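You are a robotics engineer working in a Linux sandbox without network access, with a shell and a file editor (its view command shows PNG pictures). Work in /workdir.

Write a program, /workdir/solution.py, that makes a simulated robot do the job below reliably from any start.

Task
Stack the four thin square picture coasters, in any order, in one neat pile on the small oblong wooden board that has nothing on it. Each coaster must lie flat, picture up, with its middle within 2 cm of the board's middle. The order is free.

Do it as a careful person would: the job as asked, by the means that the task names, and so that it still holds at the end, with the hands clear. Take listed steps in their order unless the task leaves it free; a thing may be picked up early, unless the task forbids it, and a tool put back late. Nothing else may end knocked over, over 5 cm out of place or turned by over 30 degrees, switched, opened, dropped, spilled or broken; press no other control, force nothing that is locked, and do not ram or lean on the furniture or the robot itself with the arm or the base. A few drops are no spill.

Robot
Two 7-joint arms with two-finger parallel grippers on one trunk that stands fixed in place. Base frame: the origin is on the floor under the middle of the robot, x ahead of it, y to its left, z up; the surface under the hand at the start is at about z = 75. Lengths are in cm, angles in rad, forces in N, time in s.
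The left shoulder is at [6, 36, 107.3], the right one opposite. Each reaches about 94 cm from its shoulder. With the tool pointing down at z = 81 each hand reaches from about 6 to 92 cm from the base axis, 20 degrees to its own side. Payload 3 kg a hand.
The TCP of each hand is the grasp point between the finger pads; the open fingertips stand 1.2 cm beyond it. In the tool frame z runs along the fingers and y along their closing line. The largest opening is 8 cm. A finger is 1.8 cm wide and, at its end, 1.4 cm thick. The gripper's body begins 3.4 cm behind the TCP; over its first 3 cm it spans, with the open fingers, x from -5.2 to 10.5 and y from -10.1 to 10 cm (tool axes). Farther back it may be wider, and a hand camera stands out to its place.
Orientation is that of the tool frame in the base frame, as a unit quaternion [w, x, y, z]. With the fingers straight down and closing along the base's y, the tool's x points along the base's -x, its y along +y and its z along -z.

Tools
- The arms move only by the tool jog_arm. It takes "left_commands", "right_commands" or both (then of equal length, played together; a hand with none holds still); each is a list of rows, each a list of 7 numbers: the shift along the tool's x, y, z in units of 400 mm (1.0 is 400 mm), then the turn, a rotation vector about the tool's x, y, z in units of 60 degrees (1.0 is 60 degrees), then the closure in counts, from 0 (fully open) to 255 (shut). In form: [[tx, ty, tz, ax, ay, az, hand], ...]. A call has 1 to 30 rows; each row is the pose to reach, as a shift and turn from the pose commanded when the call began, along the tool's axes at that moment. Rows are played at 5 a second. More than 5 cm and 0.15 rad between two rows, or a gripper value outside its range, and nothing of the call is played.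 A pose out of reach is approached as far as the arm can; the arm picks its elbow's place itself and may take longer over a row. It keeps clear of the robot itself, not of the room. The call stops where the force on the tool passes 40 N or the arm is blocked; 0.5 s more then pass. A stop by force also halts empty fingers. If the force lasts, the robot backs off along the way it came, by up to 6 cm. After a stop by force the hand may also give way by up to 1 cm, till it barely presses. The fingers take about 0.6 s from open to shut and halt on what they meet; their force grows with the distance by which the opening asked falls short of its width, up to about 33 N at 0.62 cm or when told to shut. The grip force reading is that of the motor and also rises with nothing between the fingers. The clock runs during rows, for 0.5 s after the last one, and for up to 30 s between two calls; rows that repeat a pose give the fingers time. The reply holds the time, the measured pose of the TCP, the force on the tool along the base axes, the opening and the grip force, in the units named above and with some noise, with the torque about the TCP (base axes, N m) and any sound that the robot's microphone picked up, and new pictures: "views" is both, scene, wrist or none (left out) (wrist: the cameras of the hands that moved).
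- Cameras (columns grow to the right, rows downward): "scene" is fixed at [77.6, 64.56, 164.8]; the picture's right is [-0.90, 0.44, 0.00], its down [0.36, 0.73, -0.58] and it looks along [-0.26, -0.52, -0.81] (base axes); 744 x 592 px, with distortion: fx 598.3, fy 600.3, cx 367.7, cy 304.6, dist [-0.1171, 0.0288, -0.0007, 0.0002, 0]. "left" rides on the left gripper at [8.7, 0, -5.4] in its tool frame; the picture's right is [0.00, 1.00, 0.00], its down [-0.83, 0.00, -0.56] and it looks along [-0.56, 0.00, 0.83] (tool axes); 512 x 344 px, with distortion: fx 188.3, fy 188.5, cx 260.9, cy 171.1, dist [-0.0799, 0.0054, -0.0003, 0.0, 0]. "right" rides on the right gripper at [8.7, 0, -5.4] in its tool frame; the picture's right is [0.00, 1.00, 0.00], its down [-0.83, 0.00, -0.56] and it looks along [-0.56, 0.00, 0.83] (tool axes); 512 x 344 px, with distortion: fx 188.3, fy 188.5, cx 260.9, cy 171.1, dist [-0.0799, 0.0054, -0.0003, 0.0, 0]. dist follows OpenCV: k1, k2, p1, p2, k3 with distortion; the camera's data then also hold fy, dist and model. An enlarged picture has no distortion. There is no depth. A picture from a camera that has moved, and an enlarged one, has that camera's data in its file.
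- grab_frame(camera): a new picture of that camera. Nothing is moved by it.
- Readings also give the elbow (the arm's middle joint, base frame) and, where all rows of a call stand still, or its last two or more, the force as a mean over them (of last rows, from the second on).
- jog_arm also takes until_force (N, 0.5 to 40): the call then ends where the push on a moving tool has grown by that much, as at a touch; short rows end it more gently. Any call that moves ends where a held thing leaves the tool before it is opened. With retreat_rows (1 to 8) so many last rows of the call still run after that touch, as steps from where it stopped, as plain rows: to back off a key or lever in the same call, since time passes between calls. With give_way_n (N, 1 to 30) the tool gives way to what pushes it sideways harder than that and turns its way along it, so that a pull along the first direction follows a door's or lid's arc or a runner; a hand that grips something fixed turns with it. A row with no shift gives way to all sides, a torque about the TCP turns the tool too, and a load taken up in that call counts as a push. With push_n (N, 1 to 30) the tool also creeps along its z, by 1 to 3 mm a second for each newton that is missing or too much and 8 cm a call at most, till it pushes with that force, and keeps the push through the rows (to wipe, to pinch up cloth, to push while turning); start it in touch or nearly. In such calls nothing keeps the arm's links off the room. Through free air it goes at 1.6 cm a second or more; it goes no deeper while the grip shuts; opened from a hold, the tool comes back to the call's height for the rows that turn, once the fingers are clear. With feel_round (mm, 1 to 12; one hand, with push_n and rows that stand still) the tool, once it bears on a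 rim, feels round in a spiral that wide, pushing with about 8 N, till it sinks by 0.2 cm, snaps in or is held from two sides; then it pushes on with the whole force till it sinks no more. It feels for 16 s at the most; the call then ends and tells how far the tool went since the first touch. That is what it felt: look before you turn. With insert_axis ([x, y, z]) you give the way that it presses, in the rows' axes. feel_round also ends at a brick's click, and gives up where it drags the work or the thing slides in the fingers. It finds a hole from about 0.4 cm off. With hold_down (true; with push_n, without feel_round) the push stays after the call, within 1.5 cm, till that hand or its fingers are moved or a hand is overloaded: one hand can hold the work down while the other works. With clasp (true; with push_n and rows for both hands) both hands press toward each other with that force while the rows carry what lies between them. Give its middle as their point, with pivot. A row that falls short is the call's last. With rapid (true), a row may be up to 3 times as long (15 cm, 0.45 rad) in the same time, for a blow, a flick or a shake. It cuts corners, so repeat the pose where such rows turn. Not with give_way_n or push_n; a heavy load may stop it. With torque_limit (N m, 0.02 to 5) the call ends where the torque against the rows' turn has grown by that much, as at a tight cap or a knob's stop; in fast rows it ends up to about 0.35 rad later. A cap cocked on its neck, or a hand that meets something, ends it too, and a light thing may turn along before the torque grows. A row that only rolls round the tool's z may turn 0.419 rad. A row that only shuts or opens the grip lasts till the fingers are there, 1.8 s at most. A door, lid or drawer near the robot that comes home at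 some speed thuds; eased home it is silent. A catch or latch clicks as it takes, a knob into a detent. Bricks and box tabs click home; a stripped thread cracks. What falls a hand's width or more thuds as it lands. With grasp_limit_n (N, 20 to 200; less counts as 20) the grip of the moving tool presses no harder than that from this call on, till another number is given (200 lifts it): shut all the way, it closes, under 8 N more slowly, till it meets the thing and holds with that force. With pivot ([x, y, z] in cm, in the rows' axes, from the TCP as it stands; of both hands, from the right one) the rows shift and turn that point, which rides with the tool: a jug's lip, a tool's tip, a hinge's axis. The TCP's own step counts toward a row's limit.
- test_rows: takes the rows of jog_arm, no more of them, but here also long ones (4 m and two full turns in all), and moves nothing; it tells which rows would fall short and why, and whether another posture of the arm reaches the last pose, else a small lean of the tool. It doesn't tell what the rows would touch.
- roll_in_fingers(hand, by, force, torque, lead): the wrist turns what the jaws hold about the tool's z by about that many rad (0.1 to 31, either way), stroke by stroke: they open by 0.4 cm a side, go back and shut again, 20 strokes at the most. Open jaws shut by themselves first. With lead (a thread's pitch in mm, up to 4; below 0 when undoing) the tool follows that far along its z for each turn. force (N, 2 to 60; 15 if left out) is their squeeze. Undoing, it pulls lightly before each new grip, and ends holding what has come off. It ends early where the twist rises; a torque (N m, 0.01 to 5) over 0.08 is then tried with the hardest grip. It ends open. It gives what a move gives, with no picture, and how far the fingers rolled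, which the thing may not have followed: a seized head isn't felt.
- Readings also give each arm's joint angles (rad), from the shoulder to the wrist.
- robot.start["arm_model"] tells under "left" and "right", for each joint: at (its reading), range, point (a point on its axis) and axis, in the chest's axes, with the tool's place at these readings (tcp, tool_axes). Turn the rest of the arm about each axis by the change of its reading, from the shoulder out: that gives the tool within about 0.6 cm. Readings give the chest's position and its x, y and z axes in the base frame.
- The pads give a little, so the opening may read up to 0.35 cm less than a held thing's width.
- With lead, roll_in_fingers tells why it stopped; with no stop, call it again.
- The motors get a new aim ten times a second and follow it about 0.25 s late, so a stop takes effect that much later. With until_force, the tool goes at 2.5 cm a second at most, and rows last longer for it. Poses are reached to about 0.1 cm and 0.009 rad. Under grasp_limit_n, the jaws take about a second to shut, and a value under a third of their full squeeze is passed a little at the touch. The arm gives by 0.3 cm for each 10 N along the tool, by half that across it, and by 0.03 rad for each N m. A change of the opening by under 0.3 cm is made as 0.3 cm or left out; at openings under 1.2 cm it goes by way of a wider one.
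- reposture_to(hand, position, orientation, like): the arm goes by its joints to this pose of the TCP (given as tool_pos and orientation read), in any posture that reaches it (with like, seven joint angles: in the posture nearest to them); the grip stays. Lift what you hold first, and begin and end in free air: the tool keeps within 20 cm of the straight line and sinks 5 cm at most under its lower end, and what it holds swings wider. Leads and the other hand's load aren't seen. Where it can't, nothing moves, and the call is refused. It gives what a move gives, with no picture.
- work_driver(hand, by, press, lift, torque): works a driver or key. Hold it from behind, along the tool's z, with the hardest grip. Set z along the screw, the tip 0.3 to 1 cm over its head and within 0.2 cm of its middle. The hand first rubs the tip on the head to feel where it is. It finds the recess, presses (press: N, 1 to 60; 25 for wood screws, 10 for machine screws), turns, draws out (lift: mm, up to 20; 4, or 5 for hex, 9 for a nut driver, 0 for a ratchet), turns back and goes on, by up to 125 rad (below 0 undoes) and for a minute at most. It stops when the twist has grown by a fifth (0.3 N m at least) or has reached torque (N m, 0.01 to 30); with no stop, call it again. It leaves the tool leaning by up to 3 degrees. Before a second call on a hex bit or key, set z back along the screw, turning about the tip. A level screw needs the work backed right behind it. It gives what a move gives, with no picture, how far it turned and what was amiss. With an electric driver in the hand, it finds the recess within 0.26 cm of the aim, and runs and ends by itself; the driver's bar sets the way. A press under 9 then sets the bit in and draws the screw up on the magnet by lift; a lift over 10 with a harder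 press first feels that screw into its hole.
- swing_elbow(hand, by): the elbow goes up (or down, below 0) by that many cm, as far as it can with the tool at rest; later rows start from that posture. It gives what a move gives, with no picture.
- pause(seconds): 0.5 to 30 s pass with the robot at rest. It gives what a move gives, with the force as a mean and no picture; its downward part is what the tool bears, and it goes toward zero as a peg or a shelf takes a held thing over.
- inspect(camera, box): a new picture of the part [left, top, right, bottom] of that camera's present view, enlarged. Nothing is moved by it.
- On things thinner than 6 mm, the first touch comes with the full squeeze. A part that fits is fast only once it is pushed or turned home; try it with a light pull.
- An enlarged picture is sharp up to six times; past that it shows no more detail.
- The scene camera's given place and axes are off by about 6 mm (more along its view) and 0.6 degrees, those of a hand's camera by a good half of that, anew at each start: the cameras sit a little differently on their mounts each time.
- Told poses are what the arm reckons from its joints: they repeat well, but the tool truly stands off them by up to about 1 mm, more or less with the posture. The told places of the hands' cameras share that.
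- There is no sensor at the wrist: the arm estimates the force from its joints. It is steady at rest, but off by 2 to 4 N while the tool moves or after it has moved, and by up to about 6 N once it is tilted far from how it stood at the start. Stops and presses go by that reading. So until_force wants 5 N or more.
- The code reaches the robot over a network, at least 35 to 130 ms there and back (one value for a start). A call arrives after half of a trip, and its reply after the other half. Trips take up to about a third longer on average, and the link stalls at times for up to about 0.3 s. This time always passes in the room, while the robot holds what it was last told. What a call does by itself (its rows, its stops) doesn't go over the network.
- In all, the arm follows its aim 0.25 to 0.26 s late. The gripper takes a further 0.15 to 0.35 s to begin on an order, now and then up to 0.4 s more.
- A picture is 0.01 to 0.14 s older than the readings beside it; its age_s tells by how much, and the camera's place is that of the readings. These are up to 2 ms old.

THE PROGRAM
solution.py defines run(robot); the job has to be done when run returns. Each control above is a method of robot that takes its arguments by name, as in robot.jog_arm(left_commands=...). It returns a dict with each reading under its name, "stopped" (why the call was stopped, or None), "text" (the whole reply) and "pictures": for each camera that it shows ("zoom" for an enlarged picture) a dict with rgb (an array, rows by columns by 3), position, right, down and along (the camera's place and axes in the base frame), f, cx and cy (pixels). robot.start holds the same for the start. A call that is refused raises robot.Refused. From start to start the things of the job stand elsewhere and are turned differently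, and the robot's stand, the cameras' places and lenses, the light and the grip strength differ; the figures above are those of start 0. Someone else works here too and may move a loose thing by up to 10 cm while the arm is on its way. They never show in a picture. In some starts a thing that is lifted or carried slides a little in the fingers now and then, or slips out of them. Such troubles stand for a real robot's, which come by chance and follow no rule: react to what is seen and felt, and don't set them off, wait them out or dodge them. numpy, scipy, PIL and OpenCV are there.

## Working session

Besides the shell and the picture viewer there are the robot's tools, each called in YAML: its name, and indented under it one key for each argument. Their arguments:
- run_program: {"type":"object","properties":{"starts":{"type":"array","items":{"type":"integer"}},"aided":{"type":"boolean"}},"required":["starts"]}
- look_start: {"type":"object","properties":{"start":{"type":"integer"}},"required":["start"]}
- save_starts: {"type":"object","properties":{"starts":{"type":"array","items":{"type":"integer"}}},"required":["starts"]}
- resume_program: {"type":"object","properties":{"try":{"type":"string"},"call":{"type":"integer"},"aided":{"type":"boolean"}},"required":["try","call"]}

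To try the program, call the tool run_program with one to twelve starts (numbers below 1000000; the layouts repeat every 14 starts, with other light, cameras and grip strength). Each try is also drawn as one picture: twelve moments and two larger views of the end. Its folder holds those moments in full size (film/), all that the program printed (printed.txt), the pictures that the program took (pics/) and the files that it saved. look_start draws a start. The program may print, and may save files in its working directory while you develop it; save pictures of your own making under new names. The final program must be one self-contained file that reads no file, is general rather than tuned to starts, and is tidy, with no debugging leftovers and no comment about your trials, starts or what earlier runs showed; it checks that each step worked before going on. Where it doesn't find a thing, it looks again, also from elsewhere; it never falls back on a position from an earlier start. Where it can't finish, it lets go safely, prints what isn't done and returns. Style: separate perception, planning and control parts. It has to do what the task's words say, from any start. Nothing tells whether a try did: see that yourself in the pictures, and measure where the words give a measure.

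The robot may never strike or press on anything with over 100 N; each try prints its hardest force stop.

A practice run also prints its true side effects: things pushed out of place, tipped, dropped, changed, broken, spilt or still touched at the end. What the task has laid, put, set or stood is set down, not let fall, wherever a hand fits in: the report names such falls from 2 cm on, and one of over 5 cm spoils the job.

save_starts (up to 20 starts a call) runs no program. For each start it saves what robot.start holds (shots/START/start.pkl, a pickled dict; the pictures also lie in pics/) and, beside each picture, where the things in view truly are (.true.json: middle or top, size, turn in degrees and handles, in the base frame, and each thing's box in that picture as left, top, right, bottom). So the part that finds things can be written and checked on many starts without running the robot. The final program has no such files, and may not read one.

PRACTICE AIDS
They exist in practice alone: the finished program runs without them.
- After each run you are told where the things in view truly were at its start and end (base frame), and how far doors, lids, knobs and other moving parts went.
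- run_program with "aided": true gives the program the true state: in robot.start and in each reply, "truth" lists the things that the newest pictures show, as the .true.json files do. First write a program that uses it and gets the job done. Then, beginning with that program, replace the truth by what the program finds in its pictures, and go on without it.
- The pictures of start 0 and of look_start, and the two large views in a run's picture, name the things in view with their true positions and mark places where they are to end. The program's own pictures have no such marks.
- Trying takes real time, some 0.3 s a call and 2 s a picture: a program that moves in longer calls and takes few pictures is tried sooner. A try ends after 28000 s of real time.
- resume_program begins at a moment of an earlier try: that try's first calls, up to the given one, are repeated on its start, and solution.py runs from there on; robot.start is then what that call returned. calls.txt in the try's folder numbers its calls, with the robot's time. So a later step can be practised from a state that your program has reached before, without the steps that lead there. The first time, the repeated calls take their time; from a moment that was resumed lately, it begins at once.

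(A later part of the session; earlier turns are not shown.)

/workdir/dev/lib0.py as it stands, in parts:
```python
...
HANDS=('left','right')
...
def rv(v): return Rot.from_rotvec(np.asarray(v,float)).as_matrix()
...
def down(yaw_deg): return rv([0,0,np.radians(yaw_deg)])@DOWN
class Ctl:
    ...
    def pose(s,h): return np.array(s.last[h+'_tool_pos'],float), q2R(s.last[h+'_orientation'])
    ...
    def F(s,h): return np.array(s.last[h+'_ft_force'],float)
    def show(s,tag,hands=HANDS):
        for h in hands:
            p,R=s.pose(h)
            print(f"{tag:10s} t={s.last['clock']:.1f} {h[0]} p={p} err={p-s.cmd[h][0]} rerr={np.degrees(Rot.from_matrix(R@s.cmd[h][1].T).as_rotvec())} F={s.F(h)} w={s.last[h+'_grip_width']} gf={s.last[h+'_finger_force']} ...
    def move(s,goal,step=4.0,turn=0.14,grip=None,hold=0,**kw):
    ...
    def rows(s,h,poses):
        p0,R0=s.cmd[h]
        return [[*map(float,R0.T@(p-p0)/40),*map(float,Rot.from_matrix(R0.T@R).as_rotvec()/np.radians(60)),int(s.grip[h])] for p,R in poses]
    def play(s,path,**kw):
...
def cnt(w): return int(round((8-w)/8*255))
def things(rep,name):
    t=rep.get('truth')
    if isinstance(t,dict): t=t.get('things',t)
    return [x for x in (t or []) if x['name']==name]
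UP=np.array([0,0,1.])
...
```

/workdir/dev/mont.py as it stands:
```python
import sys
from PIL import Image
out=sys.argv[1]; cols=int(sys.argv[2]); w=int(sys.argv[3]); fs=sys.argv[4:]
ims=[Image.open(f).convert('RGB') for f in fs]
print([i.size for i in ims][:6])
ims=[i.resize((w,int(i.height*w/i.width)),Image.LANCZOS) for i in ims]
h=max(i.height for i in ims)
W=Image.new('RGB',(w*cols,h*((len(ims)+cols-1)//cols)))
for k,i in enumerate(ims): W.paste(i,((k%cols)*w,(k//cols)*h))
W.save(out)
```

run_program:
  starts: [8,7,12]
  aided: true

```text
start 8: the program ran to its end; ended at 38 s after 23 calls; force stops 0; side effects: none; picture: runs/005_start8/film.png
truly, at the start (base frame, cm): coaster middle [41.8, -41.6, 75.2], turned -70.0 degrees; fruit board middle [83.8, 3.8, 75.6], turned 143.0 degrees; coaster middle [45.4, 38.4, 75.2], turned -139.0 degrees; coaster middle [66.7, -14.7, 75.2], turned -22.0 degrees; coaster middle [47.9, 22.6, 75.2], turned 142.0 degrees; table sponge middle [68.5, -37.0, 76.7]; lid middle [82.0, -34.0, 84.9], turned -100.0 degrees; damson jam jar middle [82.0, -34.0, 80.1], turned -100.0 degrees; orange middle [78.3, 47.1, 79.2], turned 134.0 degrees; apple middle [72.2, 54.5, 78.9], turned 132.0 degrees; speckled bowl middle [78.2, 52.5, 79.1], turned 90.0 degrees
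truly, at the end (base frame, cm): coaster middle [41.8, -41.6, 75.2], turned -70.0 degrees; fruit board middle [83.8, 3.8, 75.6], turned 143.0 degrees; coaster middle [45.4, 38.4, 75.2], turned -139.0 degrees; coaster middle [57.3, -13.1, 75.2], turned -21.0 degrees; coaster middle [47.9, 22.6, 75.2], turned 142.0 degrees; table sponge middle [68.5, -37.0, 76.7]; lid middle [82.0, -34.0, 84.9], turned -100.0 degrees; damson jam jar middle [82.0, -34.0, 80.1], turned -100.0 degrees; apple middle [72.2, 54.5, 78.9], turned 132.0 degrees; orange middle [78.3, 47.1, 79.2], turned 134.0 degrees; speckled bowl middle [78.2, 52.5, 79.1], turned 90.0 degrees; shell dish middle [84.0, -46.0, 76.5], turned 90.0 degrees; clementine middle [82.9, 52.0, 78.2], turned 129.0 degrees
(4, 0, 0.1, 0.3) [-2.4, 0] zt 76.73 moved [-0.6  0.1] 0.0 F [1.  0.1 2.8] err [ 0.07 -0.06  0.09] None
(4, 0, 0.3, 0.3) [-2.4, 0] zt 76.73 moved [-1.4  0. ] 0.0 F [ 2.4 -0.6  6.9] err [ 0.15 -0.04  0.3 ] None
(4, 0, 0.55, 0.3) [-2.4, 0] zt 76.73 moved [-1.7  0.1] 1.0 F [ 3.8  1.7 10.1] err [0.3  0.02 0.55] None
(4, 18, 0.1, 0.3) [-2.4, 0] zt 76.95 moved [-1.7  0. ] 0.0 F [2.  0.3 1.1] err [ 0.01 -0.05  0.11] None
(4, 18, 0.3, 0.3) [-2.4, 0] zt 76.95 moved [-2.1  0.1] 0.0 F [1.5 0.  5.5] err [0.13 0.02 0.28] None
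(4, 18, 0.2, 0.8) [-2.4, 0] zt 76.95 moved [-1.5  0. ] 0.0 F [3.9 1.1 3.7] err [ 0.06 -0.03  0.21] None
(4, 18, 0.2, 0.3) [0, 1.5] zt 76.95 moved [0.1 1.2] 0.0 F [ 1.  -4.1  4.2] err [ 0.01 -0.11  0.19] None

start 7: the program ran to its end; ended at 18 s after 13 calls; force stops 0; side effects: none; picture: runs/005_start7/film.png
truly, at the start (base frame, cm): coaster middle [56.4, -13.0, 75.2], turned 3.0 degrees; fruit board middle [73.6, -3.1, 75.6], turned 3.0 degrees; coaster middle [60.3, 17.8, 75.2], turned -59.0 degrees; coaster middle [77.5, -17.1, 75.2], turned -171.0 degrees; coaster middle [83.1, 26.0, 75.2], turned -36.0 degrees; table sponge middle [78.5, -37.0, 76.7]
truly, at the end (base frame, cm): coaster middle [60.5, -13.0, 75.9], turned 3.0 degrees; fruit board middle [73.6, -3.1, 75.6], turned 3.0 degrees; coaster middle [60.3, 17.8, 75.2], turned -59.0 degrees; coaster middle [77.5, -17.1, 75.2], turned -171.0 degrees; coaster middle [83.1, 26.0, 75.2], turned -36.0 degrees; table sponge middle [78.5, -37.0, 76.7]; lid middle [92.0, -34.0, 84.9], turned -100.0 degrees; damson jam jar middle [92.0, -34.0, 80.1], turned -100.0 degrees; cream jug middle [82.6, -57.2, 81.0], turned 150.0 degrees; shell dish middle [94.0, -46.0, 76.5], turned 90.0 degrees
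pre        t=3.0 l p=[55.42  6.77 91.28] err=[ 0.05  0.03 -0.01] rerr=[-0.   -0.01  0.  ] F=[-1.   0.5  0.1] w=4.0 gf=0.0 stop=None
pre        t=3.0 r p=[ 57.4  -32.75  91.32] err=[-0.03 -0.01  0.03] rerr=[ 0.33 -0.15  0.07] F=[ 1.8 -2.   1.1] w=4.0 gf=0.1 stop=None
0 every row is in reach
3 every row is in reach
6 every row is in reach
9 every row is in reach
near       t=5.4 l p=[56.02 -6.23 78.39] err=[-0.02 -0.01  0.09] rerr=[ 0.11 -0.05  0.17] F=[-0.6  0.6 -0.7] w=4.0 gf=0.0 stop=None
near       t=5.4 r p=[ 56.79 -19.79  78.29] err=[ 0.03 -0.01 -0.01] rerr=[-0.02 -0.   -0.32] F=[ 2.  -1.2 -0.7] w=4.0 gf=0.1 stop=None
down       t=7.0 l p=[56.1  -6.15 76.44] err=[0.06 0.07 0.04] rerr=[ 0.11 -0.05  0.17] F=[-0.8  0.5 -1. ] w=4.0 gf=0.0 stop=None
down       t=7.0 r p=[ 56.78 -19.81  76.39] err=[ 0.02 -0.03 -0.01] rerr=[-0.02 -0.   -0.32] F=[ 1.5 -1.4 -0.3] w=4.0 gf=0.0 stop=None
squeeze    t=9.1 l p=[56.15 -7.28 76.42] err=[0.05 0.06 0.02] rerr=[0.35 0.04 0.17] F=[-0.5  2.8 -1.1] w=4.0 gf=0.0 stop=None
squeeze    t=9.1 r p=[ 56.73 -18.82  76.41] err=[ 0.03 -0.16  0.01] rerr=[-0.19 -0.02 -0.16] F=[ 2.6 -4.2 -0.2] w=4.0 gf=0.1 stop=None
{'name': 'coaster', 'centre': [56.4, -13.0, 75.3], 'size': [9.5, 9.5, 0.5], 'yaw': 3.0, 'tilt': 0, 'foot_top_z': [75.0, 75.5]}
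lift       t=10.7 l p=[56.18 -7.21 77.96] err=[0.08 0.13 0.06] rerr=[0.19 0.04 0.16] F=[-1.1  3.2 -0.4] w=4.0 gf=0.0 stop=None
lift       t=10.7 r p=[ 56.73 -18.77  77.86] err=[ 0.03 -0.11 -0.04] rerr=[-0.19 -0.02 -0.16] F=[ 1.5 -3.6 -0.9] w=4.0 gf=0.0 stop=None
{'name': 'coaster', 'centre': [56.4, -13.0, 76.7], 'size': [9.5, 9.5, 0.5], 'yaw': 3.0, 'tilt': 1, 'foot_top_z': [76.4, 77.0]}
carry      t=12.1 l p=[60.22 -7.22 77.96] err=[0.12 0.12 0.06] rerr=[0.27 0.11 0.08] F=[-1.6  3.6 -0.8] w=4.0 gf=0.1 stop=None
carry      t=12.1 r p=[ 60.76 -18.78  77.9 ] err=[ 0.06 -0.12 -0.  ] rerr=[-0.19 -0.02 -0.16] F=[ 1.2 -4.7 -1.2] w=4.0 gf=0.0 stop=None
{'name': 'coaster', 'centre': [60.5, -13.0, 76.7], 'size': [9.5, 9.5, 0.5], 'yaw': 3.0, 'tilt': 1, 'foot_top_z': [76.4, 77.0]}

start 12: the program ran to its end; ended at 45 s after 25 calls; force stops 0; side effects: none; picture: runs/005_start12/film.png
truly, at the start (base frame, cm): coaster middle [50.5, -32.3, 75.2], turned 107.0 degrees; fruit board middle [65.9, -0.3, 75.6], turned -7.0 degrees; coaster middle [46.3, 17.8, 75.2], turned -106.0 degrees; coaster middle [60.2, -17.1, 75.2], turned 79.0 degrees; coaster middle [66.4, 20.2, 75.2], turned -39.0 degrees; table sponge middle [73.5, -37.0, 76.7]; lid middle [87.0, -34.0, 84.9], turned -100.0 degrees; damson jam jar middle [87.0, -34.0, 80.1], turned -100.0 degrees; cream jug middle [77.6, -57.2, 81.0], turned 150.0 degrees; shell dish middle [89.0, -46.0, 76.5], turned 90.0 degrees
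truly, at the end (base frame, cm): coaster middle [50.5, -32.3, 75.2], turned 107.0 degrees; fruit board middle [64.3, 0.0, 75.6], turned -7.0 degrees; coaster middle [65.7, -0.3, 76.4], turned -97.0 degrees; coaster middle [60.2, -17.1, 75.2], turned 79.0 degrees; coaster middle [66.4, 20.2, 75.2], turned -39.0 degrees; table sponge middle [73.5, -37.0, 76.7]; lid middle [87.0, -34.0, 84.9], turned -100.0 degrees; damson jam jar middle [87.0, -34.0, 80.1], turned -100.0 degrees
pushed {'name': 'coaster', 'centre': [43.7, 17.2, 75.2], 'size': [9.5, 9.5, 0.5], 'yaw': -91.0, 'tilt': 0, 'foot_top_z': [75.0, 75.5]}
behind     t=16.9 r p=[39.19 17.24 76.8 ] err=[-0.   -0.04  0.02] rerr=[0.02 0.08 0.05] F=[ 0.4 -0.8  2.7] w=8.0 gf=0.1 stop=None
[1.016, 0.714, 0.096, 1.92, -1.445, 0.705, 0.78]
tilted {'name': 'coaster', 'centre': [45.7, 17.1, 78.2], 'size': [9.5, 9.5, 0.5], 'yaw': -91.0, 'tilt': 39, 'foot_top_z': [75.0, 81.4]}
closed     t=26.8 r p=[41.89 17.23 81.27] err=[ 0.04 -0.   -0.  ] rerr=[-0.08 -0.24 -0.01] F=[ 1.  -0.6  2. ] w=0.46 gf=19.5 stop=None
closed {'name': 'coaster', 'centre': [45.6, 17.1, 78.2], 'size': [9.5, 9.5, 0.5], 'yaw': -91.0, 'tilt': 39, 'foot_top_z': [75.0, 81.4]}
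lifted     t=28.2 r p=[41.8  17.21 84.3 ] err=[-0.05 -0.02  0.03] rerr=[-0.12 -0.06  0.06] F=[ 0.5 -1.2 -0.5] w=0.43 gf=20.2 stop=None
lifted {'name': 'coaster', 'centre': [45.4, 17.1, 81.1], 'size': [9.5, 9.5, 0.5], 'yaw': -91.0, 'tilt': 41, 'foot_top_z': [77.8, 84.4]}
set        t=32.6 r p=[64.04 -0.12 82.64] err=[-0.03 -0.04  0.07] rerr=[-0.05 -0.33 -0.11] F=[ 1.9 -1.1  3.4] w=0.43 gf=19.9 stop=None
set {'name': 'coaster', 'centre': [67.7, -0.6, 79.5], 'size': [9.5, 9.5, 0.5], 'yaw': -97.0, 'tilt': 41, 'foot_top_z': [76.2, 82.8]}
opened {'name': 'coaster', 'centre': [67.6, -0.6, 78.2], 'size': [9.5, 9.5, 0.5], 'yaw': -97.0, 'tilt': 22, 'foot_top_z': [76.2, 80.2]}
low        t=41.0 r p=[64.08 -0.13 80.29] err=[ 0.05 -0.06  0.15] rerr=[-0.08  0.21 -0.25] F=[ 3.9 -1.7  5.9] w=7.86 gf=0.1 stop=None
lowered {'name': 'coaster', 'centre': [67.3, -0.6, 76.4], 'size': [9.5, 9.5, 0.5], 'yaw': -97.0, 'tilt': 0, 'foot_top_z': [76.2, 76.7]}
out {'name': 'coaster', 'centre': [65.8, -0.3, 76.4], 'size': [9.5, 9.5, 0.5], 'yaw': -97.0, 'tilt': 0, 'foot_top_z': [76.2, 76.7]} {'name': 'fruit board', 'centre': [65.9, -0.3, 75.6], 'size': [19.0, 11.0, 1.2], 'yaw': -7.0, 'tilt': 0, 'foot_top_z': [75.0, 76.2]}
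```

```bash
cd /workdir; ls -l --time-style=full-iso runs/00[5-7]*/printed.txt runs/00[5-7]*/solution.py | cut -c24-
```

```text
t 1931 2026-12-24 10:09:19.660555496 +0000 runs/005_start12/printed.txt
t 9124 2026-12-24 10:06:23.794208532 +0000 runs/005_start12/solution.py
t 2062 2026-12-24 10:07:10.376561302 +0000 runs/005_start7/printed.txt
t 9124 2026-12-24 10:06:22.047753862 +0000 runs/005_start7/solution.py
t  726 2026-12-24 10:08:36.984557412 +0000 runs/005_start8/printed.txt
t 9124 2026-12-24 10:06:20.595547323 +0000 runs/005_start8/solution.py
```

```bash
cd /workdir; python3 dev/mont.py my/m.png 4 380 runs/005_start12/pics/*zoom.png $(ls runs/005_start7/pics/*scene.png | tail -1)
```

```text
[(744, 590), (744, 590), (744, 590), (744, 590), (744, 590), (744, 590)]
```

View /workdir/my/m.png

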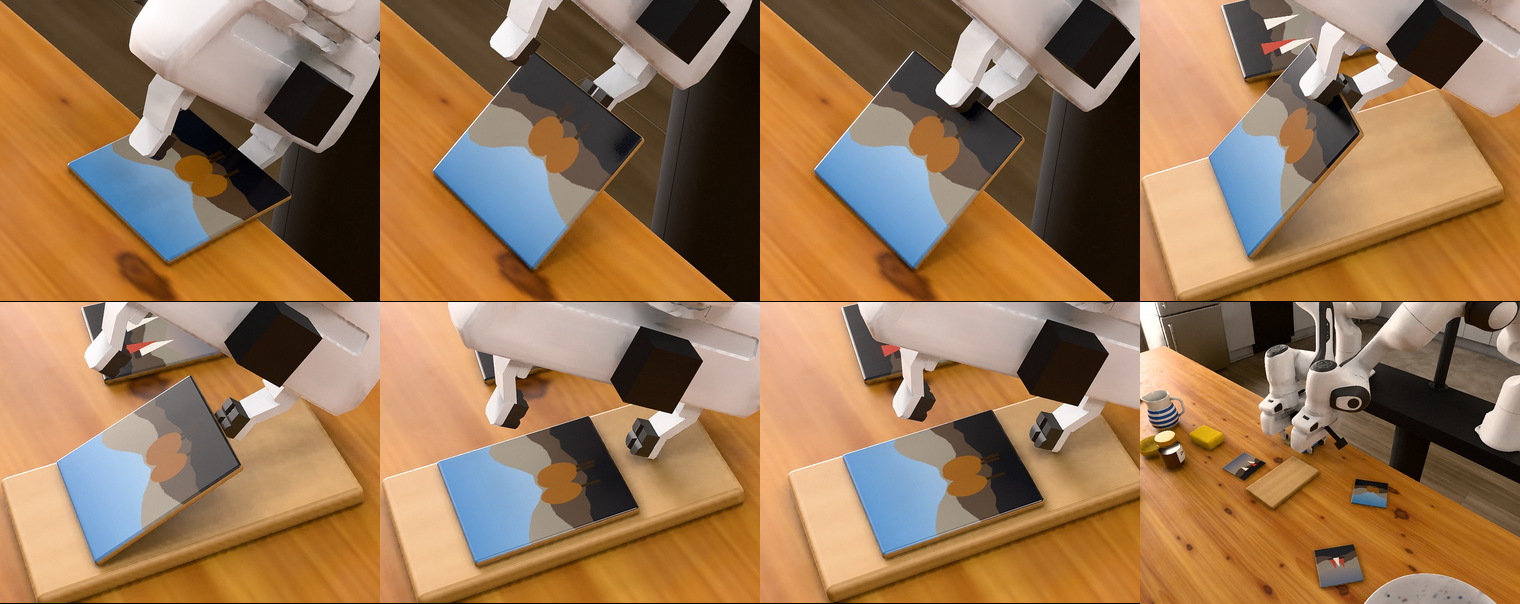

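```bash
cd /workdir/dev && cat > e5.py <<'E'
SH={'left':np.array([6,36,107.3]),'right':np.array([6,-36,107.3])}
def stretch(h,p,R):
    d=SH[h]-(p-20.7*R[:,2]); a=d@R[:,2]
    return np.hypot(np.sqrt(d@d-a*a)-8.8,a)
def near(c,C):
    return min(things(c.last,'coaster'),key=lambda t:np.linalg.norm(np.array(t['centre'][:2])-C))
def brief(t): return (t['centre'],t['yaw'],t['tilt'])
def drag(c,C,h,var):
    C=np.array(C,float)
    for i,(w,lean,roll,depth,step) in enumerate(var):
        d=C-SH[h][:2]; az=np.degrees(np.arctan2(d[1],d[0])); d/=np.linalg.norm(d)
        sg=-1 if h=='left' else 1
        R=down(az+180)@rv(np.radians([0,lean,0])); R=rv(np.radians(roll)*np.array([*d,0]))@R
        pts=[R@np.array([sx*0.9,sy*(w/2+1.4),1.2]) for sx in(1,-1) for sy in ((1,-1) if roll else (0,))]
        low=min(pts,key=lambda p:p[2])
        P=np.array([*C,75.53])-low
        if i==0:
            c.move({h:([62,SH[h][1]*0.8,98],down(az+sg*90))},grip={h:cnt(w)})
            c.move({h:([66,SH[h][1]*0.8,96],down(az+sg*179))})
            c.move({h:(P+[-6,0,10],R)})
        c.move({h:(P+0.8*UP,R)},grip={h:cnt(w)},views='wrist'); c.show('above',[h]); t0=near(c,C); print('stretch',stretch(h,P,R),c.last[h+'_joint angles'],brief(t0))
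        n=int(round(3/step))
        path=[(P+z*UP,R) for z in [0.4,*np.linspace(0.2,-depth,7)]]+[(P-depth*UP-np.array([*d,0])*3*k/n,R) for k in range(n+1)]
        c.play({h:path},views='wrist')
        t=near(c,C)
        print('DRAG',(w,lean,roll,depth,step),'moved',np.array(t['centre'][:2])-t0['centre'][:2],t['yaw']-t0['yaw'],'F',c.F(h),'err',c.pose(h)[0]-c.cmd[h][0],c.last['stopped'])
        C=np.array(t['centre'][:2])
        c.move({h:(c.cmd[h][0]+[0,0,1.5],R)})
    c.move({h:([*(C-[5,0]),90],R)})
def clasp_poses(C,yaw,gap,z,lean,back,out=3,w=0):
    res={}
    a=np.radians(yaw); f=np.array([np.cos(a),np.sin(a),0]); u=np.cross(UP,f)
    for h,sg in (('left',1),('right',-1)):
        R=rv(-sg*np.radians(out)*f)@rv(-np.radians(lean)*u)@down(yaw-sg*90)
        pts=np.array([R@np.array([sx*0.9,sy*(w/2+1.4),1.2]) for sx in(-1,1) for sy in (1,-1)])
        inner=pts[:2][np.argmin(pts[:2,2])] if lean else pts[:2].mean(0)
        p=np.array([*C,0])+sg*u*(4.75+gap)-back*f-inner
        p[2]=z-pts[:,2].min()
        res[h]=(p,R)
    return res
def clasp(c,C,lean,back,sq,short=0):
    t=near(c,C); C=np.array(t['centre'][:2]); yaw=(t['yaw']+45)%90-45
    b=things(c.r.start,'fruit board')[0]; B=np.array(b['centre'][:2])-[short,0]; by=(b['yaw']+45)%90-45
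    g=lambda gap,z,k=0: clasp_poses(C+(B-C)*k,yaw+(by-yaw)*k,gap,z,lean,back)
    print('stretch',[stretch(h,*g(-sq,76.4,1)[h]) for h in HANDS])
    c.move(g(14,92),grip={'left':cnt(0),'right':cnt(0)})
    c.move(g(1,79),views='both'); t=near(c,C); print(brief(t)); C=np.array(t['centre'][:2]); yaw=(t['yaw']+45)%90-45
    def seq(l,**kw):
        ps=[g(*a) for a in l]; return c.play({h:[p[h] for p in ps] for h in HANDS},**kw)
    print(c.r.test_rows(**{h+'_commands':c.rows(h,[g(*a)[h] for a in [(1,75),(-sq,75.1),(-sq,78,0.5),(-sq,78,1),(-sq,76.3,1),(1,76.3,1)]]) for h in HANDS})['text'])
    c.move(g(1,78))
    seq([(1,z) for z in (76.5,75.8,75.5,75.35,75.25,75.15,75.05,74.95,74.85)]); c.show('touch')
    seq([(1,75.1)]+[(x,75.1) for x in np.linspace(0.8,-sq,9)]); c.show('squeeze')
    seq([(-sq,z) for z in (75.2,75.4,75.8,76.4,77,77.5)],views='both'); c.show('lift'); print(brief(near(c,C)))
    seq([(-sq,77.5,(1-np.cos(k*np.pi))/2) for k in np.linspace(0,1,28)],views='both'); c.show('carry'); print(brief(near(c,B)),c.last['left_joint angles'],c.last['right_joint angles'])
    seq([(-sq,z,1) for z in (77.1,76.8,76.6,76.45,76.35)]); c.show('set')
    seq([(x,76.35,1) for x in (-sq/2,0,0.2,0.5,0.8)]+[(0.9,78,1),(1,81,0.97),(2,84,0.9)],views='both'); print('PLACED',brief(near(c,B)),B,by)
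def run(robot):
    c=Ctl(robot)
    bx=things(robot.start,'fruit board')[0]['centre'][0]
    k=int(robot.start['left_tool_pos'][0]*100)%2
    var=[(4,35,0,0.25,0.3),(0,35,8,0.25,0.3),(4,25,0,0.25,0.15),(4,25,0,0.45,0.4)]
    if abs(bx-59.4)<.15: drag(c,[87.4,6.3],'left',var)
    elif abs(bx-51.9)<.15: drag(c,[88,20.3],'left',var)
    elif abs(bx-59.1)<.15: drag(c,[91.3,29.1],'left',var)
    elif abs(bx-71.2)<.15: drag(c,[89.3,33],'left',var)
    elif abs(bx-84.9)<.15: clasp(c,[64.1,-1.7],(20,14)[k],(3,4.4)[k],(0.3,0.5)[k])
    elif abs(bx-83.8)<.15: clasp(c,[66.7,-14.7],(20,14)[k],(3,4.4)[k],(0.5,0.3)[k])
    elif abs(bx-82.4)<.15: clasp(c,[53.9,-1.4],(20,17)[k],(2,4)[k],(0.4,0.7)[k])
    print('k',k)
E
cat lib0.py e5.py > ../solution.py
```

```text
(no output)
```

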